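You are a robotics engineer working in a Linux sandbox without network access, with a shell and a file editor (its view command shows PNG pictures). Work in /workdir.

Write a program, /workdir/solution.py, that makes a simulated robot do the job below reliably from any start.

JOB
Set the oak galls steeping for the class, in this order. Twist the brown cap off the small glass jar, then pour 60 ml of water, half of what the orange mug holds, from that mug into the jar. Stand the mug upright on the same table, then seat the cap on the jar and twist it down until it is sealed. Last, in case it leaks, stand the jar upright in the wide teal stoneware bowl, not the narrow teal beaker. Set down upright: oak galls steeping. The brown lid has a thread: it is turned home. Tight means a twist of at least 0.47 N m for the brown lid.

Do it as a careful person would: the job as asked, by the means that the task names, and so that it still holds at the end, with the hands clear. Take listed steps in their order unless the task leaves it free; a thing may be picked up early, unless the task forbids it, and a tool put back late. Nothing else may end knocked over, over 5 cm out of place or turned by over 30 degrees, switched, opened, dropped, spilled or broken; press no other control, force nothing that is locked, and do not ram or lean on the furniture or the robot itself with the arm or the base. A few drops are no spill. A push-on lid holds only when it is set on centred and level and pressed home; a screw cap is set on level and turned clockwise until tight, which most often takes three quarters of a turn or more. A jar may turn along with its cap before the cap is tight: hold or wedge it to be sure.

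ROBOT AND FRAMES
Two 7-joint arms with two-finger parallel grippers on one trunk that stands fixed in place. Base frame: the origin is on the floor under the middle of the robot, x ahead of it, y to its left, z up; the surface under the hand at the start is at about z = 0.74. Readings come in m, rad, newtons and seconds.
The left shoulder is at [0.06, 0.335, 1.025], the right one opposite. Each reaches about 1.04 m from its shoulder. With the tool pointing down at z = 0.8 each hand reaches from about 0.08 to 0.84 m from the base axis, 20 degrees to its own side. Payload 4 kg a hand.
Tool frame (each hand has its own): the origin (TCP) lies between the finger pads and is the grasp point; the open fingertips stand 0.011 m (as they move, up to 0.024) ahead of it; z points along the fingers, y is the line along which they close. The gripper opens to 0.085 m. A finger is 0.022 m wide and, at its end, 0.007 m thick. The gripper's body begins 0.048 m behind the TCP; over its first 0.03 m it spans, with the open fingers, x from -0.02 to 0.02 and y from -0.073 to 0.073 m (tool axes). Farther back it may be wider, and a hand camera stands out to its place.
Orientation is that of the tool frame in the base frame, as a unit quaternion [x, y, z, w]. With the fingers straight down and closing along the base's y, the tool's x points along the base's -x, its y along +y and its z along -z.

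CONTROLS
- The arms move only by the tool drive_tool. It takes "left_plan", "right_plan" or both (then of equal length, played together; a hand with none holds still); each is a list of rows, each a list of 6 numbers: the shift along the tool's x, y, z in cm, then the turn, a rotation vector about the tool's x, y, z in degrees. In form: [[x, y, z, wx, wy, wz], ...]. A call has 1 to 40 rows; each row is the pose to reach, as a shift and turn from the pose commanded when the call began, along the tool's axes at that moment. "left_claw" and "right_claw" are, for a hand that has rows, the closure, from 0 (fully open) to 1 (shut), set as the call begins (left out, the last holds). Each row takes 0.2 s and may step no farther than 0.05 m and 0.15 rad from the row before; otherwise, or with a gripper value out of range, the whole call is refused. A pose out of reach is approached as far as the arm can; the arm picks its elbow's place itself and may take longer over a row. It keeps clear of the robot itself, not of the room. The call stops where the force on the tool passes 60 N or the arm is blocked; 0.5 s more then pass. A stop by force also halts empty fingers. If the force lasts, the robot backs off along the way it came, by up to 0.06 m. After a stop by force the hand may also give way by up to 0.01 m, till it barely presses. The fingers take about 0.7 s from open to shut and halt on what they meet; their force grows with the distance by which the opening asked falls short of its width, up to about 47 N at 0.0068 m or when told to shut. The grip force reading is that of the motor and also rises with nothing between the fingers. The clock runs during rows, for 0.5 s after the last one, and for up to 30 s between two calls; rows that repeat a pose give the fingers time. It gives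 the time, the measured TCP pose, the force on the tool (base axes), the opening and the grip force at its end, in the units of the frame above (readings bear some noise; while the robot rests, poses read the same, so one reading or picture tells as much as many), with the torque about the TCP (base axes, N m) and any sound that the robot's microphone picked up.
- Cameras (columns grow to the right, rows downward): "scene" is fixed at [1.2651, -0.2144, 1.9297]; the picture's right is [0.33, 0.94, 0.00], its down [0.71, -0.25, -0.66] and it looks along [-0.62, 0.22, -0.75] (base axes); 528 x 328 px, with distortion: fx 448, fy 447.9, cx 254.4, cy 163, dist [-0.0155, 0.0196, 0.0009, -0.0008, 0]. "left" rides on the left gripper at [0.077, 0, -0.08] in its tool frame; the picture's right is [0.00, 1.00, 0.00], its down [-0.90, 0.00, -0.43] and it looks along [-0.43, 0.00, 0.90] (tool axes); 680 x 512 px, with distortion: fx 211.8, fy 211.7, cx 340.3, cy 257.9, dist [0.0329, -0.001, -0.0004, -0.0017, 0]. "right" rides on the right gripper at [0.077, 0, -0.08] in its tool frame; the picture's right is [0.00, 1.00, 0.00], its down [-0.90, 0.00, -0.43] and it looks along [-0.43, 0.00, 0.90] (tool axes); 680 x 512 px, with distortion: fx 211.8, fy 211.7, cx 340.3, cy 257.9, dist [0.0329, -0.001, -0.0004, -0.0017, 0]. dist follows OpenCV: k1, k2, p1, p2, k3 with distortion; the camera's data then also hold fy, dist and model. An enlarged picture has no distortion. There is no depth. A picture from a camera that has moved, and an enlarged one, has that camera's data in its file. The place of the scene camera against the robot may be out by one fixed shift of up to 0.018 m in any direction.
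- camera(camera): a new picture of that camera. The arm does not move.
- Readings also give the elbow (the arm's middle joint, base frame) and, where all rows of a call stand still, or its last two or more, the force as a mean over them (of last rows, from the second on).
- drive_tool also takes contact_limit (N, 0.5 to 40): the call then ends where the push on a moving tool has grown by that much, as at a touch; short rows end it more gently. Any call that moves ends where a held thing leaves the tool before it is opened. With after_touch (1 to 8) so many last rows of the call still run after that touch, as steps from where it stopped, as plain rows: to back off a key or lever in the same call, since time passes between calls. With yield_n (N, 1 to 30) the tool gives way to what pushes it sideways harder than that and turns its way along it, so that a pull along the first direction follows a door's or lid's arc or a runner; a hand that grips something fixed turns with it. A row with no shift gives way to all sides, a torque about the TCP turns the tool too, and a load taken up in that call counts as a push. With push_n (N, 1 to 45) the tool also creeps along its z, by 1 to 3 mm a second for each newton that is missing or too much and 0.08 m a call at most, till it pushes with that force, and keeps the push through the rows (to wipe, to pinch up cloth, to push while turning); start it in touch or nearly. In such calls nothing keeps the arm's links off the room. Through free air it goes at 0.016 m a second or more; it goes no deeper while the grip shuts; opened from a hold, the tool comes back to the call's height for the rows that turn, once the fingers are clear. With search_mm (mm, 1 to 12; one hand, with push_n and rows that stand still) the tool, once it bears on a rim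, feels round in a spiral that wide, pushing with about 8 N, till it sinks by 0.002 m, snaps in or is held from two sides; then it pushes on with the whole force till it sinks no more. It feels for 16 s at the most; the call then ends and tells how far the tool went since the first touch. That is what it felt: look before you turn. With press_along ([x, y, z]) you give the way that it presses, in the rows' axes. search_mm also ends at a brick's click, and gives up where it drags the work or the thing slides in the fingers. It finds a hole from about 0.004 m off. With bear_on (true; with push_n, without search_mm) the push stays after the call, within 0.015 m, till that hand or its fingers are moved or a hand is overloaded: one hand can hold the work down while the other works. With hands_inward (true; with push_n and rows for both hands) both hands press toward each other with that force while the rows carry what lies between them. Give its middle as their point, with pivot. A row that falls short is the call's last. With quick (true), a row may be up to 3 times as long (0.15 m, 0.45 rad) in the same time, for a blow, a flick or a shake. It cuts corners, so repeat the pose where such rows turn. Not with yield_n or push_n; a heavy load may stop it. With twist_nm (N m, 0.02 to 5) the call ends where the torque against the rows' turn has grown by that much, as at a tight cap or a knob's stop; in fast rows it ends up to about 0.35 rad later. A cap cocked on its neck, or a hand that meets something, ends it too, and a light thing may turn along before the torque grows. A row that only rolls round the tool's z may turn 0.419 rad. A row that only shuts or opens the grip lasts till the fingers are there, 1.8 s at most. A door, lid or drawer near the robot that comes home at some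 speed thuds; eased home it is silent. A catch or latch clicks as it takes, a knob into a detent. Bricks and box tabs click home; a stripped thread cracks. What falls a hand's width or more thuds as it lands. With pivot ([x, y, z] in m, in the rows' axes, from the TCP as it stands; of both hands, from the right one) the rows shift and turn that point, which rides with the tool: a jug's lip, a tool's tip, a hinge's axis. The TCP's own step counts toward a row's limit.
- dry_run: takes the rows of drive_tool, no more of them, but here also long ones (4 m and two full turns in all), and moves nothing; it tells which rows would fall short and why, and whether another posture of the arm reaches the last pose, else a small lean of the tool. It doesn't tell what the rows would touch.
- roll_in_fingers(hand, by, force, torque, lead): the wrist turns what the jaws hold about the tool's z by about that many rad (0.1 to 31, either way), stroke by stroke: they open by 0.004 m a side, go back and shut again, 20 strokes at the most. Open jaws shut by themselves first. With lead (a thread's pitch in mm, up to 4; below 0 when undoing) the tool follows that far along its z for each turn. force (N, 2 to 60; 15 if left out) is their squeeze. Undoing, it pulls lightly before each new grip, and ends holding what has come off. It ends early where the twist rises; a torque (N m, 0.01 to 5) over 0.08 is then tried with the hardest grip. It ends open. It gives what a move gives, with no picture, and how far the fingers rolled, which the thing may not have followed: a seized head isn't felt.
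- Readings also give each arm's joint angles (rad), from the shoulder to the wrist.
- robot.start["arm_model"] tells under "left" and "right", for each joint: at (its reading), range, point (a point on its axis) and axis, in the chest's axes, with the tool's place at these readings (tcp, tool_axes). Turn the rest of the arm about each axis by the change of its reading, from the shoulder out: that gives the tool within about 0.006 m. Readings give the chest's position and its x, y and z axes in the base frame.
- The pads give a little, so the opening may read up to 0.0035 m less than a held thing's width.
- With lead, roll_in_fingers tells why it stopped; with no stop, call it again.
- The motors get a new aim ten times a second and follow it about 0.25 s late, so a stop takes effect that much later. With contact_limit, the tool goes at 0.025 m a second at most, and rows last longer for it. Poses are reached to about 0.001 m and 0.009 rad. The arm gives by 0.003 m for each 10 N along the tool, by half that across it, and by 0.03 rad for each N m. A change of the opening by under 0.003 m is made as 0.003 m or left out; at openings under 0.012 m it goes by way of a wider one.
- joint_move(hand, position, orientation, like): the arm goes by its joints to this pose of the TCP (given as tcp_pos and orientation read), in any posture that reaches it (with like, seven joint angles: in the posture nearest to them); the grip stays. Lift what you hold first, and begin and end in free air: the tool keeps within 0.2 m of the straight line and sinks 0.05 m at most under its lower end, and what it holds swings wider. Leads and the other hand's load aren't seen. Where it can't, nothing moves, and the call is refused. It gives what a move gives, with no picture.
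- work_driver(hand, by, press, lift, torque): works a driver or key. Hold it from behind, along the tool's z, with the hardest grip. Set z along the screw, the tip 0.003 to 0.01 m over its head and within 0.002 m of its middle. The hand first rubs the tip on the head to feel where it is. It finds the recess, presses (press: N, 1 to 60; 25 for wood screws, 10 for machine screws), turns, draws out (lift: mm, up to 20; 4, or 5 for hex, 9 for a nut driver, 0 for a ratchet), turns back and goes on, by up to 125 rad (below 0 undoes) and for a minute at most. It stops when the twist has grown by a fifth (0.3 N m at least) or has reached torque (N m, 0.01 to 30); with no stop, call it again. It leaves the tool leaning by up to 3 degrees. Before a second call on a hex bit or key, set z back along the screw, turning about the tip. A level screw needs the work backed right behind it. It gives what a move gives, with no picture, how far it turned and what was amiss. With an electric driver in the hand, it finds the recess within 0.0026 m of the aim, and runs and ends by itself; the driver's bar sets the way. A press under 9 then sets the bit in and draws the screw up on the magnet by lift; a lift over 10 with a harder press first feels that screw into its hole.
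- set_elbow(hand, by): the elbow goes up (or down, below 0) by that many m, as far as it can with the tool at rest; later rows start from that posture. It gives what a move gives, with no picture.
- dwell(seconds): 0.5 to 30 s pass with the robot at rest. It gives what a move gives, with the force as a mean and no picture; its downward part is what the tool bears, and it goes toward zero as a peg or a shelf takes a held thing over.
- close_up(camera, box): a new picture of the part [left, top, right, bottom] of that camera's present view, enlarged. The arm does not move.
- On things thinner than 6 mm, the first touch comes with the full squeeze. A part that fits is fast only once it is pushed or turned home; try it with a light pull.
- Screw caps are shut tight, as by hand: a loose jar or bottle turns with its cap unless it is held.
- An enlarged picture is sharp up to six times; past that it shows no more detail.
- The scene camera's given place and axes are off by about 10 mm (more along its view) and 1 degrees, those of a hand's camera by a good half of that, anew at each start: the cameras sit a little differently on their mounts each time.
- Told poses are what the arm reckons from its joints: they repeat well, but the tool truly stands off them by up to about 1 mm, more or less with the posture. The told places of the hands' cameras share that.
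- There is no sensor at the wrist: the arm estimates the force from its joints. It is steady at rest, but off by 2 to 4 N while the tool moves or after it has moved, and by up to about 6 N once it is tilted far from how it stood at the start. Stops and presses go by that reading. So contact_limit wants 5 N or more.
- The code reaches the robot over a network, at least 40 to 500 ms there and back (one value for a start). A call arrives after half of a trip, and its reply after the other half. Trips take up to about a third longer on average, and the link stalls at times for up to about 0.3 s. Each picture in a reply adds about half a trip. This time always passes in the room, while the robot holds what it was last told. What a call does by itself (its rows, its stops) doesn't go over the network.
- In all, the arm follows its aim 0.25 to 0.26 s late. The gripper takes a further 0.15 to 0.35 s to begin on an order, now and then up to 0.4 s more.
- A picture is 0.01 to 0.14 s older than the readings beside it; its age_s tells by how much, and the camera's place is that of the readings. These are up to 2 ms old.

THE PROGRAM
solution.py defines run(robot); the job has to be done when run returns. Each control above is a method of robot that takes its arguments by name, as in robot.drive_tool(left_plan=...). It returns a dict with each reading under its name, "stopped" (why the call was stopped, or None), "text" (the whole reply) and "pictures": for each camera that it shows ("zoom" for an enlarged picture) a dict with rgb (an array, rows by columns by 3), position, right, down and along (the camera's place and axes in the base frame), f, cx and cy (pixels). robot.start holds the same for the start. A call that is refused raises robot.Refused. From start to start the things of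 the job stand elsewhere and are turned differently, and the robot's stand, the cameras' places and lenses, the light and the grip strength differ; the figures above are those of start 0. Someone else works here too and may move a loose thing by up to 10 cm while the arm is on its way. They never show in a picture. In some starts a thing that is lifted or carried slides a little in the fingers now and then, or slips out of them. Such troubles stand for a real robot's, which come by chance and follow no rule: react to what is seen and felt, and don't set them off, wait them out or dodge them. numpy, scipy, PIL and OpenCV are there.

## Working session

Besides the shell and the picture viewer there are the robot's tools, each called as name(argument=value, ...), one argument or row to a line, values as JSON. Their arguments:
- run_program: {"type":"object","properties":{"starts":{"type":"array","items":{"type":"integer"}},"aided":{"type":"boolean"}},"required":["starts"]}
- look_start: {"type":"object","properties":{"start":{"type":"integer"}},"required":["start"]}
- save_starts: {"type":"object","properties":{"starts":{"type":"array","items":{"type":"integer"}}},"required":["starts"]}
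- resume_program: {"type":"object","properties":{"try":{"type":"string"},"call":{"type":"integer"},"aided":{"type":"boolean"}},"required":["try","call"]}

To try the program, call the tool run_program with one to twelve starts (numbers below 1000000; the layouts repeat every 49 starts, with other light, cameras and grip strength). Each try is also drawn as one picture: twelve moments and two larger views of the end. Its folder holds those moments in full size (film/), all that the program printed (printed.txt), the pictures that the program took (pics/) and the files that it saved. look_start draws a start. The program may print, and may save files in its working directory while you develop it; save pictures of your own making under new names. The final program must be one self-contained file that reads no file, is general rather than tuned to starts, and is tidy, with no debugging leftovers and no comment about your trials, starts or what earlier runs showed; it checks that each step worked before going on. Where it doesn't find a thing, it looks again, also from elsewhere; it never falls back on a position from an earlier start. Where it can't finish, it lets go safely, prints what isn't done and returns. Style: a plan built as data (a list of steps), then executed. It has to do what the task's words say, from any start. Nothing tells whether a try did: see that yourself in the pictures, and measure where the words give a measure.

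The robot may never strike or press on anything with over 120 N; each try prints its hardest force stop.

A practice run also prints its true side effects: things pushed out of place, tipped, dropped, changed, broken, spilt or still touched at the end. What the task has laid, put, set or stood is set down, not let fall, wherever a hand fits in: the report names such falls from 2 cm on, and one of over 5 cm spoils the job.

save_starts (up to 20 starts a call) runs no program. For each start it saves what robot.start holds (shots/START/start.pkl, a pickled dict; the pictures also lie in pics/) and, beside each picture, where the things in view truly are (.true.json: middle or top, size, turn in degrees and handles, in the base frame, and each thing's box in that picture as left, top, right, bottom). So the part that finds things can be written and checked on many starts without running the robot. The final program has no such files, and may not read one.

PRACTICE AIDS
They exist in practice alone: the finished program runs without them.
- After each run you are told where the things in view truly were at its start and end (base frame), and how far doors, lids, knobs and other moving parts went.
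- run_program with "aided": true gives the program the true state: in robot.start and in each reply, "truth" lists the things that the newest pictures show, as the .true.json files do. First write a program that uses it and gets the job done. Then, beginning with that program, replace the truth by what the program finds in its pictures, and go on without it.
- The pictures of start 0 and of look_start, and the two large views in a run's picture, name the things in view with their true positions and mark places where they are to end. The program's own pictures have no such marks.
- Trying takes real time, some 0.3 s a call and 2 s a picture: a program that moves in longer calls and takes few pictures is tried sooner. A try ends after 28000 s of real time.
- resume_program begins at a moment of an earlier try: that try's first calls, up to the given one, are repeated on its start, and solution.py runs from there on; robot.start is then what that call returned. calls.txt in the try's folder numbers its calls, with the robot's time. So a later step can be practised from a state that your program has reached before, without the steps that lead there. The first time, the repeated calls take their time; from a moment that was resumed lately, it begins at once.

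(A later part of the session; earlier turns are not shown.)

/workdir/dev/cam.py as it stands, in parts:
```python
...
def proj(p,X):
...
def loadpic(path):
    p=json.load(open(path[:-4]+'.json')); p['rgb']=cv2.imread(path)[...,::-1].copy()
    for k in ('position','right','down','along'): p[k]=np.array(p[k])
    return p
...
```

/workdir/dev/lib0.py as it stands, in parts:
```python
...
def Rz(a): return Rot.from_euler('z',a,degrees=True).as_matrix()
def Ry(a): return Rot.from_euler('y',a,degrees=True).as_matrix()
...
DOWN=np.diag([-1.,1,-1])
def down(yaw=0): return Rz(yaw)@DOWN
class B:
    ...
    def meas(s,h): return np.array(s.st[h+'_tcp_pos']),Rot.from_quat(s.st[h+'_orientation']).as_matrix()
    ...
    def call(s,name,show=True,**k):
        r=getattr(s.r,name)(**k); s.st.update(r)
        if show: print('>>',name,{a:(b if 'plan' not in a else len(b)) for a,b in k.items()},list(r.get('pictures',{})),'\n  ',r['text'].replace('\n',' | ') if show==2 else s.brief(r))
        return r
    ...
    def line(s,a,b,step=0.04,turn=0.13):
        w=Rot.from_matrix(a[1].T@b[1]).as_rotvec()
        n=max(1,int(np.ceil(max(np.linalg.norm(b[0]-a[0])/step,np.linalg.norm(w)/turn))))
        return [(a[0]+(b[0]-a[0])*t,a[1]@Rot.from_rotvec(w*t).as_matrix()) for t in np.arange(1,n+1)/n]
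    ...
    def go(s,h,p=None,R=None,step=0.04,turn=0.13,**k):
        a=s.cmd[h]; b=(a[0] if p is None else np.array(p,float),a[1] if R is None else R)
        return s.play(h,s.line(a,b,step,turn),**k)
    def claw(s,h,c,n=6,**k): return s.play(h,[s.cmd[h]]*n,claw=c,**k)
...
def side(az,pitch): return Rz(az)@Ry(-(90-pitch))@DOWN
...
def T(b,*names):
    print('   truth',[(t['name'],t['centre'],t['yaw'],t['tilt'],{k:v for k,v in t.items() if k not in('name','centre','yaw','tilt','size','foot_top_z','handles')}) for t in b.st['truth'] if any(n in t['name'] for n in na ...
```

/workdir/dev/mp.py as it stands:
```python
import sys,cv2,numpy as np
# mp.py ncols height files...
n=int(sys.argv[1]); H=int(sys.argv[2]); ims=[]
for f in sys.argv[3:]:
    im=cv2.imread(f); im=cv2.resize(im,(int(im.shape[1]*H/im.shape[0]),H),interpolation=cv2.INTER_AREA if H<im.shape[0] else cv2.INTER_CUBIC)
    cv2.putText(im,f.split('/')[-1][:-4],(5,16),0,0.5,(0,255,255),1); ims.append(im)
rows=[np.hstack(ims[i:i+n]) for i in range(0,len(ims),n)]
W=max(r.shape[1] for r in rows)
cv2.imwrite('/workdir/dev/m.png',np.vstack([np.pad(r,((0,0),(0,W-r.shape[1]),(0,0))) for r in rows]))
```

```bash
cd /workdir; grep -v '^>> drive_tool {.left_plan.: [0-9]}' runs/005_start0/printed.txt | sed 's/chest position.*chest axes[^|]*//' | cut -c1-750 | head -52; cd runs/005_start0/pics; ls *.png;  python3 ../../../dev/mp.py 3 400 $(ls *.png | grep -v ^000)
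```

```text
>> drive_tool {'right_plan': 6, 'right_claw': 1} [] 
   l:[0.3997, 0.2504, 1.0498] F[-0.9, -0.3, 0.7] M[0.03, -0.14, 0.04] w0.0851 g0.0 r:[0.3086, -0.0218, 0.8419] F[-0.7, 0.6, -1.3] M[0.13, -0.21, -0.04] w0.0593 g46.9 t7.4 stop=None
>> drive_tool {'right_plan': 5, 'contact_limit': 6} [] 
   l:[0.3997, 0.2504, 1.0498] F[-1.0, -0.3, 0.6] M[0.03, -0.18, 0.05] w0.0851 g0.0 r:[0.3695, -0.0302, 0.8419] F[1.0, 0.3, -1.0] M[0.21, 0.04, 0.16] w0.0593 g47.2 t12.0 stop=stopped in row 5 (right hand): the force on the tool changed by as much as was asked; the commanded pose now lies on the row's line, as far along as the tool got
>> joint_move {'hand': 'right', 'position': [0.37, -0.0880036983703456, 0.9690475687514049], 'orientation': [-0.596367810529018, 0.5963678105290181, 0.3799281965909152, 0.3799281965909153], 'like': [-0.09, 1.12, -0.33, 2.3, -1.86, 0.89, 0.36]} [] 
   time: 23.5 | left_tcp_pos: [0.3998, 0.2505, 1.0497] | left_orientation: [0.001, 1.0, 0.0, 0.0] | left_contact_force: [-0.3, -0.2, -0.4] | left_moment: [0.05, -0.06, 0.05] | left_grip_width: 0.0851 | left_finger_force: 0.1 | left_joint angles: [-0.122, 0.129, -0.396, 1.719, 0.052, 1.304, 2.857] | left_elbow: [0.111, 0.342, 1.4422] | right_tcp_pos: [0.3702, -0.088, 0.9693] | right_orientation: [-0.597, 0.597, 0.378, 0.381] | right_contact_force: [-0.5, 3.5, -0.8] | right_moment: [0.09, -0.1, 0.02] | right_grip_width: 0.0851 | right_finger_force: 0.0 | right_joint angles: [0.009, 0.497, 0.178, 2.292, -1.314, 1.288, -0.354] | right_elbow: [0.262, -0.3337, 1.394] | 
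   q [0.009, 0.497, 0.178, 2.292, -1.314, 1.288, -0.354]
>> drive_tool {'right_plan': 6} [] 
   time: 25.2 | left_tcp_pos: [0.3997, 0.2505, 1.0498] | left_orientation: [0.001, 1.0, 0.0, 0.0] | left_contact_force: [-0.3, -0.1, -0.3] | left_moment: [0.05, -0.07, 0.05] | left_grip_width: 0.0851 | left_finger_force: 0.0 | left_joint angles: [-0.122, 0.129, -0.396, 1.721, 0.052, 1.302, 2.857] | left_elbow: [0.111, 0.342, 1.4422] | right_tcp_pos: [0.3696, -0.0884, 0.8186] | right_orientation: [0.596, -0.596, -0.379, -0.382] | right_contact_force: [-0.3, 3.0, -0.4] | right_moment: [0.14, -0.08, 0.33] | right_grip_width: 0.0851 | right_finger_force: 0.1 | right_joint angles: [-0.031, 0.976, 0.129, 2.29, -1.515, 1.234, 0.141] | right_elbow: [0.409, -0.346, 1.26] | right joints allow a turn about the tool's z of: [3.142, -2.967] | 
>> drive_tool {'right_plan': 5, 'contact_limit': 8} [] 
   l:[0.3997, 0.2504, 1.0498] F[-0.5, -0.1, -0.3] M[0.03, -0.07, 0.05] w0.0851 g0.1 r:[0.3697, -0.0331, 0.7934] F[0.0, 1.2, -0.8] M[0.29, -0.12, 0.14] w0.0851 g0.1 t28.4 stop=None
>> drive_tool {'right_plan': 6, 'right_claw': 1} [] 
   l:[0.3997, 0.2504, 1.0498] F[-0.4, -0.1, -0.3] M[0.04, -0.08, 0.05] w0.0851 g0.0 r:[0.3699, -0.0336, 0.7936] F[0.2, 0.8, -0.5] M[0.28, -0.14, 0.16] w0.0695 g46.2 t31.2 stop=None
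   time: 34.6 | left_tcp_pos: [0.3689, -0.0291, 0.8995] | left_orientation: [0.001, 1.0, 0.002, -0.001] | left_contact_force: [-0.5, -0.3, -0.7] | left_moment: [0.22, -0.2, -0.03] | left_grip_width: 0.0851 | left_finger_force: 0.0 | left_joint angles: [0.541, 0.595, -0.497, 1.62, 0.321, 1.012, 2.004] | left_elbow: [0.2629, 0.2148, 1.3749] | right_tcp_pos: [0.3699, -0.0336, 0.7936] | right_orientation: [0.597, -0.596, -0.379, -0.381] | right_contact_force: [-0.3, 1.0, -0.4] | right_moment: [0.23, -0.12, 0.14] | right_grip_width: 0.0695 | right_finger_force: 47.0 | right_joint angles: [0.098, 1.051, 0.065, 2.272, -1.709, 1.208, 0.192] | right_elbow: [0.4241, -0.2989, 1.2341] | left joints allow a turn about the tool's z of: [1.745, -6.283] | 
>> drive_tool {'left_plan': 4, 'contact_limit': 8} [] 
   l:[0.3693, -0.0295, 0.8482] F[1.5, -0.6, 0.8] M[0.16, 0.19, 0.02] w0.0851 g0.0 r:[0.3697, -0.034, 0.7937] F[0.7, 1.0, -0.8] M[0.3, -0.05, 0.29] w0.0695 g46.7 t37.7 stop=stopped in row 4 (left hand): the force on the tool changed by as much as was asked (hand on the other arm); the commanded pose now lies on the row's line, as far along as the tool got
every row is in reach
>> drive_tool {'left_plan': 6, 'left_claw': 1} [] 
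   l:[0.3693, -0.0305, 0.8507] F[-0.5, 3.3, 7.5] M[-0.94, -0.03, 0.07] w0.0593 g46.3 r:[0.3694, -0.0337, 0.7937] F[-1.2, 1.4, -0.7] M[1.41, 0.29, -0.17] w0.0695 g46.7 t40.3 stop=None
   truth [('oak gall jar', [0.37, -0.03, 0.789], -60.0, 0, {}), ('brown lid', [0.37, -0.031, 0.834], -60.0, 1, {})]
   l:[0.369, -0.031, 0.8507] F[-3.6, 6.6, 19.9] M[-0.6, -0.03, -0.75] w0.0593 g46.5 r:[0.3692, -0.0342, 0.7937] F[1.4, 0.4, -2.2] M[1.24, 0.54, 0.8] w0.0695 g46.2 t41.1 stop=None
5 [0.581, 0.66, -0.435, 1.681, 0.34, 0.876, 1.927]
   truth [('oak gall jar', [0.37, -0.031, 0.789], -59.0, 0, {}), ('brown lid', [0.37, -0.031, 0.834], -57.0, 1, {})]
   l:[0.369, -0.031, 0.8507] F[-1.8, -0.1, 13.3] M[-0.02, 0.21, -0.89] w0.0593 g46.4 r:[0.3692, -0.0342, 0.7937] F[-0.5, 1.7, 1.3] M[0.43, -0.26, 0.86] w0.0695 g46.6 t41.9 stop=None
10 [0.592, 0.653, -0.414, 1.684, 0.325, 0.867, 1.859]
   truth [('oak gall jar', [0.37, -0.031, 0.789], -58.0, 0, {}), ('brown lid', [0.37, -0.031, 0.834], -52.0, 0, {})]
   l:[0.3689, -0.0309, 0.8507] F[-4.2, 4.2, 17.3] M[-0.51, -0.23, -0.63] w0.0593 g47.0 r:[0.3692, -0.0342, 0.7936] F[0.6, 0.5, -2.4] M[1.06, 0.22, 0.73] w0.0695 g46.1 t42.8 stop=None
15 [0.609, 0.648, -0.389, 1.686, 0.305, 0.862, 1.777]
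   truth [('oak gall jar', [0.37, -0.031, 0.789], -58.0, 0, {}), ('brown lid', [0.37, -0.031, 0.834], -46.0, 0, {})]
   l:[0.3691, -0.031, 0.8508] F[-3.1, 2.7, 15.2] M[-0.45, -0.06, -0.45] w0.0593 g46.8 r:[0.3694, -0.0342, 0.7937] F[-0.1, 2.4, -0.1] M[0.53, -0.16, 0.67] w0.0695 g45.8 t43.6 stop=None
20 [0.625, 0.642, -0.365, 1.688, 0.288, 0.857, 1.7]
   truth [('oak gall jar', [0.37, -0.031, 0.789], -59.0, 0, {}), ('brown lid', [0.37, -0.031, 0.834], -41.0, 0, {})]
   l:[0.3693, -0.0311, 0.8509] F[-3.9, 3.1, 19.0] M[-0.02, -0.22, -0.27] w0.0593 g46.4 r:[0.3695, -0.0342, 0.7937] F[-0.5, -0.5, 1.2] M[0.09, 0.06, 0.38] w0.0695 g46.6 t44.4 stop=None
25 [0.641, 0.641, -0.34, 1.684, 0.269, 0.859, 1.625]
   truth [('oak gall jar', [0.37, -0.031, 0.789], -59.0, 0, {}), ('brown lid', [0.37, -0.031, 0.834], -36.0, 0, {})]
   l:[0.3696, -0.0313, 0.851] F[-1.8, 0.6, 16.1] M[0.15, 0.09, -0.07] w0.0593 g47.1 r:[0.3697, -0.0343, 0.7937] F[0.6, 2.2, 1.5] M[-0.05, -0.04, 0.42] w0.0695 g46.6 t45.2 stop=None
30 [0.66, 0.635, -0.312, 1.684, 0.25, 0.855, 1.541]
   truth [('oak gall jar', [0.37, -0.031, 0.789], -59.0, 0, {}), ('brown lid', [0.37, -0.031, 0.834], -30.0, 0, {})]
   l:[0.3698, -0.0313, 0.8512] F[-3.9, 3.9, 18.0] M[-0.3, -0.11, -0.11] w0.0593 g47.0 r:[0.3698, -0.0342, 0.7937] F[0.7, 1.3, -0.7] M[0.67, 0.28, 0.07] w0.0695 g46.4 t46.8 stop=None
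50 [0.717, 0.625, -0.222, 1.684, 0.18, 0.85, 1.253]
   truth [('oak gall jar', [0.37, -0.031, 0.789], -59.0, 0, {}), ('brown lid', [0.37, -0.031, 0.835], -10.0, 0, {})]
   l:[0.3697, -0.0311, 0.8513] F[-4.3, 1.6, 17.0] M[0.23, -0.3, -0.02] w0.0593 g46.6 r:[0.3698, -0.0341, 0.7936] F[2.6, 1.3, -0.8] M[0.12, 0.0, 0.42] w0.0695 g46.3 t48.2 stop=None
70 [0.778, 0.614, -0.129, 1.689, 0.11, 0.84, 0.962]
   truth [('oak gall jar', [0.37, -0.031, 0.789], -59.0, 0, {}), ('brown lid', [0.37, -0.031, 0.835], 10.0, 0, {})]
   l:[0.3701, -0.0312, 0.8514] F[-1.8, 2.1, 18.4] M[0.09, -0.02, 0.0] w0.0593 g46.5 r:[0.3698, -0.0341, 0.7936] F[2.1, 2.9, -1.3] M[0.1, 0.07, 0.31] w0.0695 g46.4 t49.6 stop=None
90 [0.855, 0.609, -0.014, 1.689, 0.024, 0.841, 0.688]
   truth [('oak gall jar', [0.37, -0.031, 0.789], -59.0, 0, {}), ('brown lid', [0.37, -0.031, 0.835], 30.0, 0, {})]
   l:[0.3703, -0.0312, 0.8516] F[-1.9, 0.7, 16.1] M[0.33, -0.08, -0.03] w0.0593 g46.6 r:[0.3698, -0.0342, 0.7936] F[2.2, 1.5, -1.8] M[-0.04, -0.06, 0.36] w0.0695 g46.4 t51.1 stop=None
110 [0.915, 0.609, 0.075, 1.688, -0.044, 0.846, 0.403]
   truth [('oak gall jar', [0.37, -0.031, 0.789], -59.0, 0, {}), ('brown lid', [0.37, -0.031, 0.835], 50.0, 0, {})]
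   l:[0.3705, -0.0312, 0.8518] F[-1.0, 0.7, 15.5] M[0.32, -0.03, -0.09] w0.0593 g46.9 r:[0.3699, -0.0342, 0.7936] F[3.8, 1.6, 1.0] M[-0.06, 0.09, 0.57] w0.0695 g46.6 t52.5 stop=None
130 [0.974, 0.614, 0.166, 1.682, -0.112, 0.862, 0.115]
000_left.png
000_right.png
000_scene.png
015_right.png
019_right.png
021_left.png
025_zoom.png
039_zoom.png
055_zoom.png
```

View /workdir/dev/m.png

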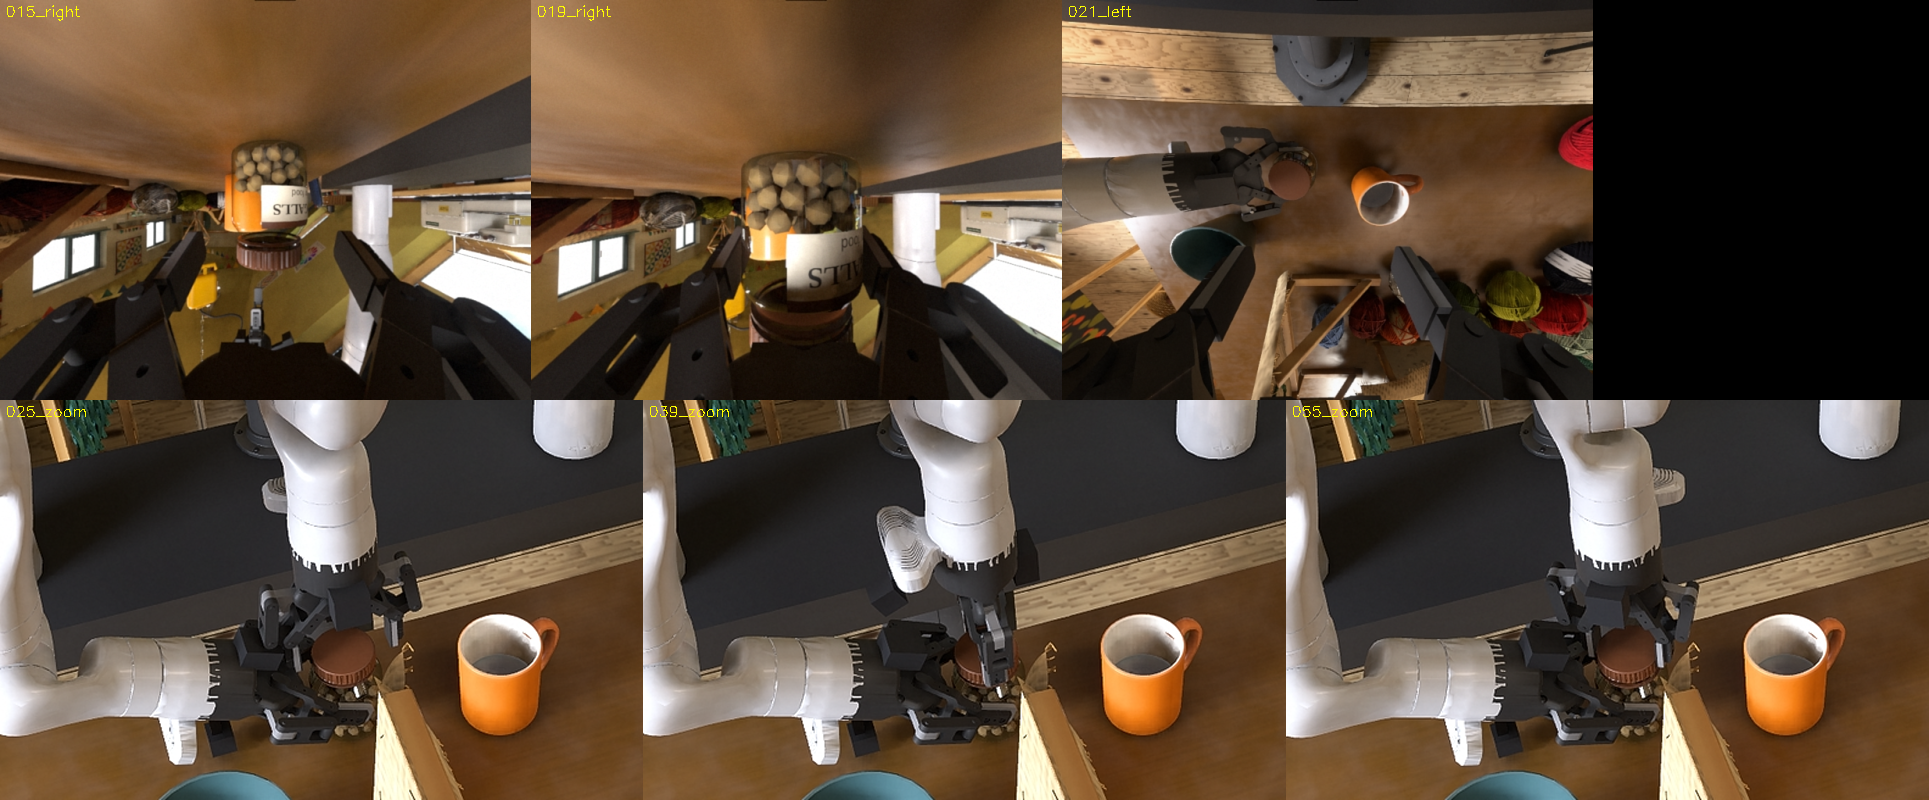

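```bash
cd /workdir; cat > dev/e3.py <<'E'
def run(robot):
    b=B(robot)
    b.go('left',[0.40,0.30,1.10],down(0),show=0)
    b.go('right',[0.40,0.0,0.95],down(0),show=0)
    R=Rz(-90)@Ry(-60)@DOWN@Rz(180)
    b.go('left',[0.40,0.30,0.98],down(90),show=0)
    b.go('left',[0.40,0.33,0.93],side(-90,-5)@Rz(180),show=2)
    def pic():
        p=b.call('close_up',camera='left',box=[240,110,440,260],show=0)
        print(b.st['right_tcp_pos'],b.st['right_orientation'])
    b.call('camera',camera='left',show=0)
    pic()
    b.go('right',None,down(-90),show=0); pic()
    b.claw('right',0.3); pic()
E
cat dev/lib0.py dev/e3.py > solution.py
```

```text
(no output)
```

run_program(
  starts=[0],
  aided=true,
)

```text
start 0: the program ran to its end; ended at 16 s after 10 calls; force stops 0; side effects: none; picture: runs/006_start0/film.png
truly, at the start (base frame, m): oak gall jar middle [0.309, -0.022, 0.789], turned -60.0 degrees; mug middle [0.402, 0.128, 0.787], turned 113.0 degrees; far class table top [0.85, 0.225, 0.74], turned 180.0 degrees; stoneware bowl middle [0.525, -0.185, 0.786], turned -90.0 degrees; brown lid middle [0.309, -0.022, 0.834], turned -60.0 degrees
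truly, at the end (base frame, m): oak gall jar middle [0.309, -0.022, 0.789], turned -60.0 degrees; mug middle [0.402, 0.128, 0.787], turned 113.0 degrees; far class table top [0.85, 0.225, 0.74], turned 180.0 degrees; stoneware bowl middle [0.525, -0.185, 0.786], turned -90.0 degrees; brown lid middle [0.309, -0.022, 0.834], turned -60.0 degrees; yarn ball middle [0.325, 0.48, 0.78], turned -100.0 degrees; yarn ball middle [0.66, 0.242, 0.78], turned -120.0 degrees; yarn ball middle [0.591, 0.592, 0.78], turned 160.0 degrees; yarn ball middle [0.688, 0.487, 0.78], turned 180.0 degrees; yarn ball middle [0.727, 0.357, 0.78], turned 160.0 degrees; yarn ball middle [0.391, 0.695, 0.78], turned 135.0 degrees; yarn ball middle [0.515, 0.71, 0.78], turned 145.0 degrees; yarn ball middle [0.78, 0.136, 0.78], turned 160.0 degrees; yarn ball middle [0.812, 0.241, 0.78], turned 130.0 degrees
>> drive_tool {'left_plan': 13} [] 
   time: 9.7 | left_tcp_pos: [0.3997, 0.3302, 0.9294] | left_orientation: [0.479, -0.478, 0.522, 0.52] | left_contact_force: [-0.8, -1.3, 2.2] | left_moment: [0.9, -0.18, 0.28] | left_grip_width: 0.0851 | left_finger_force: 0.1 | left_joint angles: [-0.948, 1.161, -0.311, 1.758, -0.747, 1.637, 2.772] | left_elbow: [0.2801, 0.6461, 1.194] | right_tcp_pos: [0.3994, 0.0004, 0.95] | right_orientation: [0.0, 1.0, 0.001, 0.001] | right_contact_force: [0.7, 2.3, -0.6] | right_moment: [-0.02, 0.17, 0.09] | right_grip_width: 0.0851 | right_finger_force: 0.0 | right_joint angles: [0.318, 0.583, -0.73, 1.539, 0.41, 1.175, 2.018] | right_elbow: [0.279, -0.2651, 1.3782] | left joints allow a turn about the tool's z of: [1.745, -6.109] | chest position: [0.0001, -0.0001, 1.0248] | chest axes: [[1.0, 0.0, 0.0], [0.0, 1.0, 0.0], [0.0, 0.0, 1.0]]
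[0.3994, 0.0004, 0.95] [0.0, 1.0, 0.001, 0.001]
[0.4002, 0.0004, 0.9498] [0.707, 0.708, -0.001, 0.0]
>> drive_tool {'right_plan': 6, 'right_claw': 0.3} [] 
   l:[0.3996, 0.3301, 0.9294] F[-0.7, -1.3, 2.5] M[0.9, -0.18, 0.26] w0.0851 g0.0 r:[0.4002, 0.0002, 0.9498] F[-0.5, 1.2, -0.2] M[0.19, -0.16, 0.19] w0.0593 g0.0 t15.7 stop=None
[0.4002, 0.0002, 0.9498] [0.706, 0.708, -0.001, -0.001]
```

```bash
cd /workdir/dev; cat > g1.py <<'E'
from cam import *
import glob
ims=[]
for f in sorted(glob.glob('../runs/006_start0/pics/*zoom.png')):
    p=loadpic(f); res=0.0005
    xs=np.arange(-0.11,0.11,res); zs=np.arange(0.25,-0.04,-res)
    X,Z=np.meshgrid(xs,zs); P=np.stack([0.3998+X,0*X+0.0003,0.95+Z],-1)
    uv=proj(p,P).astype(np.float32); im=cv2.remap(p['rgb'],uv[...,0],uv[...,1],1)
    im=(255*(im/255.)**0.5).astype(np.uint8)
    for x in np.arange(-0.1,0.101,0.02):
        c=int(round((x+0.11)/res)); cv2.line(im,(c,0),(c,999),(0,200,200),1); cv2.putText(im,f'{x*100:.0f}',(c+1,575),0,0.4,(255,0,0))
    for z in np.arange(-0.02,0.25,0.02):
        c=int(round((0.25-z)/res)); cv2.line(im,(0,c),(999,c),(0,200,200),1); cv2.putText(im,f'{z*100:.0f}',(0,c-2),0,0.4,(255,0,0))
    ims.append(im)
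cv2.imwrite('m.png',np.hstack(ims)[...,::-1])
E
python3 g1.py
```

```text
(no output)
```

View /workdir/dev/m.png

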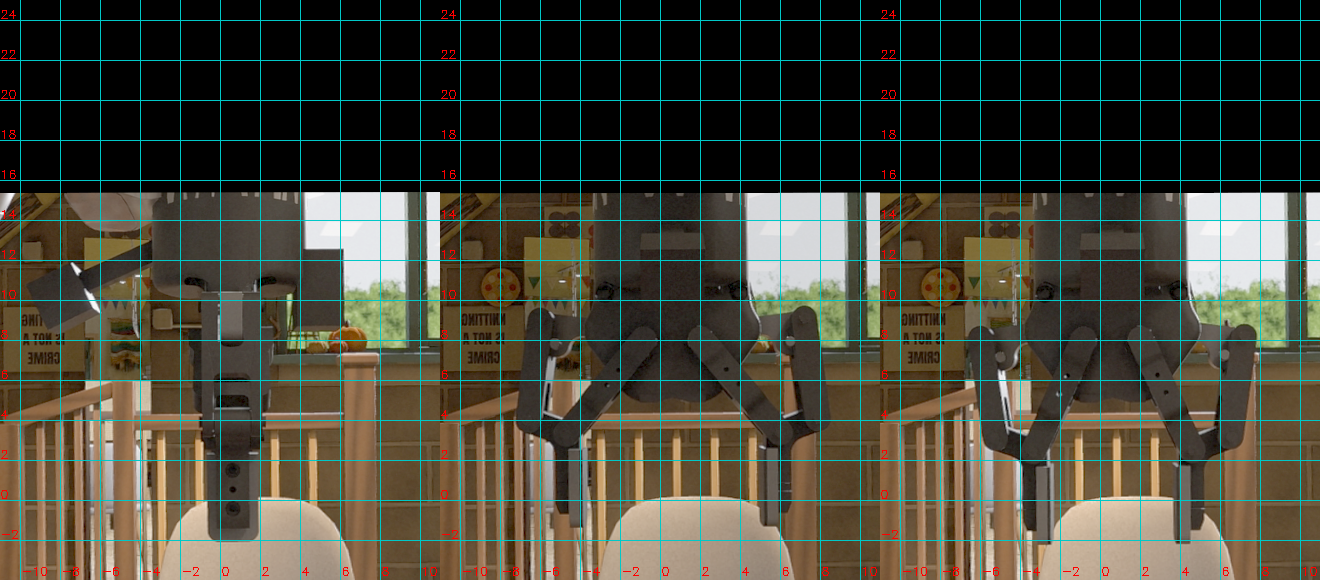

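```bash
cd /workdir; cat > dev/e4.py <<'E'
def run(robot):
    b=B(robot); last={}
    def tr(n): return [t for t in b.st['truth'] if n in t['name']][0]
    def log(tag,h,n,r):
        t=tr(n); p,R=b.meas(h)
        mv=''
        for k in ('jar','mug','bowl'):
            c=[x for x in b.st['truth'] if k in x['name']]
            if c:
                c=np.array(c[0]['centre'])
                if k in last and np.linalg.norm(c-last[k])>0.004 and (k!=n or not tag.startswith('c')): mv+=f' MOVED {k} {last[k]}->{c}'
                last[k]=c
        print(tag,h[0],b.st['time'],p.round(3),'rel',(R.T@(np.array(t['centre'])-p)*1000).round(0),t['yaw'],t['tilt'],b.st[h+'_grip_width'],b.st[h+'_finger_force'],r['stopped'],mv,[ (k,v) for k,v in r.items() if 'sound' in k or 'micro' in k or 'heard' in k])
    for h,n,z in (('right','jar',0.846),('left','mug',0.812)):
        yaw=0
        if n=='mug':
            yaw=(tr(n)['yaw']+40)%180-40
        for zz in (1.02,0.96,0.92,0.885):
            for _ in range(2):
                c=np.array(tr(n)['centre']); r=b.go(h,[c[0],c[1],zz],down(yaw),show=0); log('a',h,n,r)
                if np.linalg.norm(c-tr(n)['centre'])<0.004: break
        r=b.go(h,[c[0],c[1],z],step=0.01,contact_limit=8,show=0); log('d',h,n,r)
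        r=b.claw(h,1,show=0); log('g',h,n,r)
        for dx,dz in ((0,0.02),(-0.02,0.03),(0.02,0.03),(0,0.06),(-0.02,0.11),(0.02,0.11),(-0.02,0.11),(0.02,0.11),(-0.02,0.11),(0.02,0.11),(0,0.06),(0,0.02)):
            r=b.go(h,[c[0]+dx,c[1],z+dz],step=0.01,show=0); log('c',h,n,r)
            if r['stopped']: print(r['text'][-400:]); break
        r=b.go(h,[c[0],c[1],z-0.002],step=0.005,contact_limit=6,show=0); log('cs',h,n,r)
        b.claw(h,0,show=0); r=b.go(h,[c[0],c[1],1.05],show=0); log('u',h,n,r)
        if h=='right': b.go(h,[0.35,-0.3,1.08],show=0)
E
cat dev/lib0.py dev/e4.py > solution.py
```

```text
(no output)
```

run_program(
  starts=[2,6,9,10,13,14,15,18,19,21,25,28],
  aided=true,
)

```text
start 2: the program ran to its end; ended at 69 s after 43 calls; force stops 0; side effects: none; picture: runs/007_start2/film.png
truly, at the start (base frame, m): oak gall jar middle [0.389, -0.165, 0.789], turned 134.0 degrees; mug middle [0.381, 0.256, 0.787], turned -63.0 degrees; stoneware bowl middle [0.468, -0.372, 0.786], turned -127.0 degrees; brown lid middle [0.389, -0.165, 0.834], turned 134.0 degrees; yarn ball middle [0.66, 0.192, 0.78], turned -120.0 degrees
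truly, at the end (base frame, m): oak gall jar middle [0.39, -0.165, 0.789], turned 134.0 degrees; mug middle [0.382, 0.256, 0.787], turned -63.0 degrees; stoneware bowl middle [0.468, -0.372, 0.786], turned -127.0 degrees; brown lid middle [0.39, -0.165, 0.834], turned 134.0 degrees; yarn ball middle [0.325, 0.43, 0.78], turned -100.0 degrees; yarn ball middle [0.66, 0.192, 0.78], turned -120.0 degrees; yarn ball middle [0.727, 0.307, 0.78], turned 160.0 degrees; yarn ball middle [0.591, 0.542, 0.78], turned 160.0 degrees; yarn ball middle [0.688, 0.437, 0.78], turned 180.0 degrees
0 0 0.0589 47.4 None  []
c r 18.5 [ 0.369 -0.165  0.956] rel [-0.  0. 57.] 134.0 0 0.0589 47.7 None  []
c r 20.1 [ 0.409 -0.165  0.955] rel [ 0. -0. 56.] 134.0 0 0.0589 47.3 None  []
c r 21.6 [ 0.37  -0.165  0.956] rel [-0.  0. 57.] 134.0 0 0.0589 47.7 None  []
c r 23.2 [ 0.41  -0.165  0.956] rel [-1. -0. 57.] 134.0 0 0.0589 47.7 None  []
c r 24.9 [ 0.389 -0.165  0.906] rel [ 0.  0. 57.] 134.0 0 0.0589 47.1 None  []
c r 26.3 [ 0.389 -0.164  0.865] rel [-0.  0. 57.] 134.0 0 0.0589 47.8 None  []
cs r 28.1 [ 0.389 -0.165  0.846] rel [ 0. -0. 57.] 134.0 0 0.0589 47.1 stopped in row 5 (right hand): the force on the tool changed by as much as was asked; the commanded pose now lies on the row's line, as far along as the tool got  []
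u r 32.0 [ 0.388 -0.166  1.05 ] rel [ -1.   1. 261.] 134.0 0 0.0851 0.0 None  []
a l 37.2 [0.381 0.256 1.02 ] rel [ -1.   0. 233.] -63.0 0 0.0851 0.1 None  []
a l 38.2 [0.382 0.256 0.96 ] rel [ -0.   0. 173.] -63.0 0 0.0851 0.1 None  []
a l 38.9 [0.381 0.256 0.92 ] rel [ -1.  -0. 133.] -63.0 0 0.0851 0.1 None  []
a l 39.7 [0.381 0.256 0.884] rel [ 0. -0. 97.] -63.0 0 0.0851 0.1 None  []
d l 43.1 [0.381 0.256 0.812] rel [ 0.  0. 25.] -63.0 0 0.0851 0.1 None  []
g l 45.3 [0.381 0.256 0.812] rel [ 0.  0. 25.] -63.0 0 0.0771 47.6 None  []
c l 46.5 [0.381 0.256 0.832] rel [ 0. -0. 24.] -63.0 0 0.0771 47.1 None  []
c l 47.6 [0.36  0.256 0.842] rel [ 1. -0. 24.] -63.0 0 0.0771 47.2 None  []
c l 49.2 [0.401 0.256 0.842] rel [ 0. -1. 25.] -63.0 0 0.0771 47.7 None  []
c l 50.5 [0.381 0.256 0.872] rel [ 1.  0. 25.] -63.0 0 0.0771 47.0 None  []
c l 52.3 [0.361 0.256 0.922] rel [ 0. -0. 24.] -63.0 0 0.0771 47.7 None  []
c l 53.9 [0.401 0.256 0.922] rel [ 1.  0. 25.] -63.0 0 0.0771 47.9 None  []
c l 55.4 [0.361 0.256 0.922] rel [ 1.  1. 25.] -63.0 0 0.0771 47.7 None  []
c l 57.0 [0.402 0.256 0.922] rel [ 0. -0. 25.] -63.0 0 0.0771 47.2 None  []
c l 58.5 [0.361 0.256 0.922] rel [ 0. -0. 24.] -63.0 0 0.0771 47.4 None  []
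c l 60.1 [0.402 0.256 0.922] rel [ 0. -0. 25.] -63.0 0 0.0771 47.4 None  []
c l 61.9 [0.381 0.256 0.872] rel [ 1.  0. 25.] -63.0 0 0.0771 47.4 None  []
c l 63.4 [0.381 0.256 0.832] rel [ 1. -0. 24.] -63.0 0 0.0771 47.2 None  []
cs l 65.3 [0.382 0.256 0.812] rel [ 1. -0. 24.] -63.0 0 0.0771 47.8 stopped in row 5 (left hand): the force on the tool changed by as much as was asked; the commanded pose now lies on the row's line, as far along as the tool got  []
u l 69.2 [0.38  0.256 1.05 ] rel [  1.  -2. 263.] -63.0 0 0.0851 0.0 None  []

start 6: the program ran to its end; ended at 72 s after 43 calls; force stops 0; side effects: none; picture: runs/007_start6/film.png
truly, at the start (base frame, m): oak gall jar middle [0.372, -0.067, 0.789], turned -70.0 degrees; mug middle [0.353, 0.228, 0.787], turned -167.0 degrees; stoneware bowl middle [0.383, -0.254, 0.786], turned 12.0 degrees; brown lid middle [0.372, -0.067, 0.834], turned -70.0 degrees
truly, at the end (base frame, m): oak gall jar middle [0.373, -0.068, 0.789], turned -70.0 degrees; mug middle [0.351, 0.227, 0.787], turned -167.0 degrees; stoneware bowl middle [0.383, -0.254, 0.786], turned 12.0 degrees; brown lid middle [0.373, -0.068, 0.834], turned -70.0 degrees; yarn ball middle [0.61, 0.343, 0.78], turned -120.0 degrees
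  []
c r 19.5 [ 0.352 -0.067  0.956] rel [-1. -0. 57.] -70.0 0 0.0593 44.7 None  []
c r 21.1 [ 0.392 -0.067  0.956] rel [-1.  0. 57.] -70.0 0 0.0593 44.5 None  []
c r 22.8 [ 0.352 -0.068  0.956] rel [-0.  0. 57.] -70.0 0 0.0593 44.6 None  []
c r 24.4 [ 0.392 -0.067  0.956] rel [ 0.  0. 58.] -70.0 0 0.0593 44.7 None  []
c r 26.2 [ 0.371 -0.067  0.906] rel [-1.  0. 57.] -70.0 0 0.0593 44.3 None  []
c r 27.6 [ 0.371 -0.067  0.866] rel [-1.  0. 58.] -70.0 0 0.0593 44.2 None  []
cs r 29.5 [ 0.372 -0.068  0.846] rel [-1. -0. 57.] -70.0 0 0.0593 44.7 stopped in row 5 (right hand): the force on the tool changed by as much as was asked; the commanded pose now lies on the row's line, as far along as the tool got  []
u r 33.8 [ 0.372 -0.066  1.05 ] rel [ -1.  -3. 261.] -70.0 0 0.0848 0.1 None  []
a l 37.8 [0.353 0.228 1.02 ] rel [ -0.   1. 233.] -167.0 0 0.0853 0.2 None  []
a l 38.8 [0.353 0.228 0.96 ] rel [ -0.   1. 173.] -167.0 0 0.0853 0.0 None  []
a l 39.7 [0.352 0.227 0.92 ] rel [ -1.   1. 133.] -167.0 0 0.0853 0.1 None  []
a l 40.6 [0.352 0.228 0.885] rel [-1.  0. 98.] -167.0 0 0.0853 0.1 None  []
d l 44.1 [0.352 0.228 0.812] rel [-1.  0. 25.] -167.0 0 0.0853 0.0 None  []
g l 46.5 [0.352 0.228 0.812] rel [-1. -0. 25.] -167.0 0 0.0772 44.5 None  []
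c l 48.5 [0.353 0.228 0.832] rel [ 1.  0. 41.] -167.0 0 0.0775 45.0 None  []
c l 50.5 [0.333 0.228 0.842] rel [ 1.  1. 41.] -167.0 0 0.0775 45.0 None  []
c l 52.1 [0.373 0.228 0.842] rel [ 1.  0. 42.] -167.0 0 0.0775 44.4 None  []
c l 53.5 [0.353 0.228 0.872] rel [ 1. -1. 42.] -167.0 0 0.0775 44.5 None  []
c l 55.4 [0.333 0.228 0.922] rel [ 1. -0. 41.] -167.0 0 0.0775 44.8 None  []
c l 57.0 [0.373 0.228 0.922] rel [ 1.  0. 42.] -167.0 0 0.0775 44.9 None  []
c l 58.6 [0.333 0.228 0.922] rel [ 1.  0. 41.] -167.0 0 0.0775 44.9 None  []
c l 60.2 [0.372 0.228 0.922] rel [ 1.  1. 46.] -167.0 2 0.0775 45.0 None  []
c l 61.8 [0.333 0.228 0.922] rel [ 2. -0. 46.] -167.0 1 0.0775 44.7 None  []
c l 63.5 [0.372 0.228 0.921] rel [ 1. -0. 46.] -167.0 1 0.0775 44.9 None  []
c l 65.3 [0.352 0.227 0.872] rel [ 1.  0. 46.] -167.0 1 0.0775 44.8 None  []
c l 66.9 [0.352 0.227 0.834] rel [ 1. -0. 46.] -167.0 1 0.0775 44.6 None  []
cs l 67.9 [0.352 0.227 0.834] rel [ 0.  0. 46.] -167.0 1 0.0775 44.3 stopped in row 2 (left hand): the force on the tool changed by as much as was asked; the commanded pose now lies on the row's line, as far along as the tool got  []
u l 72.0 [0.354 0.229 1.05 ] rel [  3.  -0. 263.] -167.0 0 0.0853 0.1 None  []

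start 9: the program ran to its end; ended at 76 s after 43 calls; force stops 0; side effects: none; picture: runs/007_start9/film.png
truly, at the start (base frame, m): oak gall jar middle [0.44, -0.204, 0.789], turned -150.0 degrees; mug middle [0.336, -0.03, 0.787], turned -71.0 degrees; far class table top [0.8, 0.175, 0.74], turned 180.0 degrees; stoneware bowl middle [0.528, -0.355, 0.786], turned 21.0 degrees; brown lid middle [0.44, -0.204, 0.834], turned -150.0 degrees; yarn ball middle [0.61, 0.192, 0.78], turned -120.0 degrees
truly, at the end (base frame, m): oak gall jar middle [0.441, -0.204, 0.789], turned -150.0 degrees; mug middle [0.337, -0.03, 0.787], turned -71.0 degrees; far class table top [0.8, 0.175, 0.74], turned 180.0 degrees; stoneware bowl middle [0.528, -0.355, 0.786], turned 21.0 degrees; brown lid middle [0.441, -0.204, 0.834], turned -150.0 degrees; yarn ball middle [0.61, 0.192, 0.78], turned -120.0 degrees
.] -150.0 0 0.0588 40.9 None  []
c r 18.6 [ 0.459 -0.204  0.956] rel [-1. -0. 57.] -150.0 0 0.0588 40.8 None  []
c r 20.3 [ 0.42  -0.203  0.957] rel [-0. -1. 58.] -150.0 0 0.0588 40.4 None  []
c r 22.0 [ 0.46  -0.204  0.956] rel [-0. -0. 57.] -150.0 0 0.0588 40.3 None  []
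c r 23.7 [ 0.42  -0.204  0.957] rel [-1. -1. 58.] -150.0 0 0.0588 40.7 None  []
c r 25.4 [ 0.46  -0.204  0.956] rel [-0.  0. 57.] -150.0 0 0.0588 40.4 None  []
c r 27.3 [ 0.44  -0.204  0.906] rel [-0. -0. 57.] -150.0 0 0.0588 40.3 None  []
c r 28.8 [ 0.44  -0.204  0.866] rel [-0. -0. 57.] -150.0 0 0.0588 40.4 None  []
cs r 30.9 [ 0.439 -0.204  0.846] rel [-1. -0. 57.] -150.0 0 0.0588 40.6 stopped in row 5 (right hand): the force on the tool changed by as much as was asked; the commanded pose now lies on the row's line, as far along as the tool got  []
u r 35.3 [ 0.44  -0.203  1.05 ] rel [ -0.  -2. 261.] -150.0 0 0.0852 0.0 None  []
a l 40.5 [ 0.336 -0.03   1.02 ] rel [  1.   0. 232.] -71.0 0 0.0852 0.0 None  []
a l 41.6 [ 0.336 -0.03   0.96 ] rel [  0.   0. 173.] -71.0 0 0.0852 0.2 None  []
a l 42.5 [ 0.336 -0.029  0.92 ] rel [  1.   1. 132.] -71.0 0 0.0852 0.0 None  []
a l 43.4 [ 0.336 -0.03   0.885] rel [ 0.  0. 98.] -71.0 0 0.0852 0.0 None  []
d l 47.0 [ 0.336 -0.03   0.812] rel [ 0. -0. 25.] -71.0 0 0.0852 0.0 None  []
g l 49.3 [ 0.336 -0.03   0.812] rel [ 0. -0. 25.] -71.0 0 0.0772 40.4 None  []
c l 50.6 [ 0.336 -0.03   0.832] rel [ 0. -0. 25.] -71.0 0 0.0772 40.2 None  []
c l 51.9 [ 0.316 -0.03   0.842] rel [ 0. -0. 25.] -71.0 0 0.0772 39.9 None  []
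c l 53.6 [ 0.356 -0.03   0.841] rel [-0.  0. 24.] -71.0 0 0.0772 40.2 None  []
c l 55.1 [ 0.335 -0.03   0.873] rel [ 0.  0. 25.] -71.0 0 0.0772 41.0 None  []
c l 57.0 [ 0.316 -0.03   0.923] rel [-0. -0. 25.] -71.0 0 0.0772 40.4 None  []
c l 58.7 [ 0.356 -0.03   0.921] rel [-1. -0. 24.] -71.0 0 0.0772 40.0 None  []
c l 60.4 [ 0.316 -0.03   0.922] rel [-0. -0. 25.] -71.0 0 0.0772 40.6 None  []
c l 62.1 [ 0.356 -0.029  0.922] rel [-0. -1. 25.] -71.0 0 0.0772 39.9 None  []
c l 63.8 [ 0.316 -0.03   0.922] rel [-0. -0. 25.] -71.0 0 0.0772 40.6 None  []
c l 65.5 [ 0.356 -0.03   0.922] rel [-0. -0. 24.] -71.0 0 0.0772 40.0 None  []
c l 67.5 [ 0.336 -0.03   0.872] rel [-0. -0. 25.] -71.0 0 0.0772 40.7 None  []
c l 69.2 [ 0.336 -0.03   0.832] rel [ 0. -0. 25.] -71.0 0 0.0772 40.5 None  []
cs l 70.9 [ 0.336 -0.03   0.812] rel [ 0. -0. 25.] -71.0 0 0.0772 40.2 None  []
u l 75.6 [ 0.336 -0.03   1.05 ] rel [ -0.  -2. 263.] -71.0 0 0.0852 0.0 None  []

start 10: the program ran to its end; ended at 68 s after 43 calls; force stops 0; side effects: none; picture: runs/007_start10/film.png
truly, at the start (base frame, m): oak gall jar middle [0.486, -0.125, 0.789], turned 114.0 degrees; mug middle [0.36, 0.045, 0.787], turned -161.0 degrees; stoneware bowl middle [0.434, -0.27, 0.786], turned 81.0 degrees; brown lid middle [0.486, -0.125, 0.834], turned 114.0 degrees
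truly, at the end (base frame, m): oak gall jar middle [0.487, -0.125, 0.789], turned 114.0 degrees; mug middle [0.355, 0.044, 0.787], turned -162.0 degrees; stoneware bowl middle [0.434, -0.27, 0.786], turned 81.0 degrees; brown lid middle [0.487, -0.125, 0.834], turned 114.0 degrees; yarn ball middle [0.61, 0.242, 0.78], turned -120.0 degrees
  []
c r 19.0 [ 0.466 -0.125  0.956] rel [-0.  0. 57.] 114.0 0 0.0592 38.6 None  []
c r 20.6 [ 0.506 -0.126  0.955] rel [-0.  1. 57.] 114.0 0 0.0592 38.9 None  []
c r 22.1 [ 0.466 -0.126  0.956] rel [ 0. -0. 57.] 114.0 0 0.0592 38.7 None  []
c r 23.7 [ 0.506 -0.125  0.956] rel [ 0.  0. 58.] 114.0 0 0.0592 38.4 None  []
c r 25.5 [ 0.486 -0.125  0.905] rel [-1.  0. 57.] 114.0 0 0.0592 38.6 None  []
c r 26.8 [ 0.486 -0.125  0.866] rel [-0.  0. 57.] 114.0 0 0.0592 38.1 None  []
cs r 28.7 [ 0.486 -0.126  0.846] rel [-1. -0. 57.] 114.0 0 0.0592 38.0 stopped in row 5 (right hand): the force on the tool changed by as much as was asked; the commanded pose now lies on the row's line, as far along as the tool got  []
u r 32.7 [ 0.485 -0.124  1.051] rel [ -2.   0. 262.] 114.0 0 0.0852 0.1 None  []
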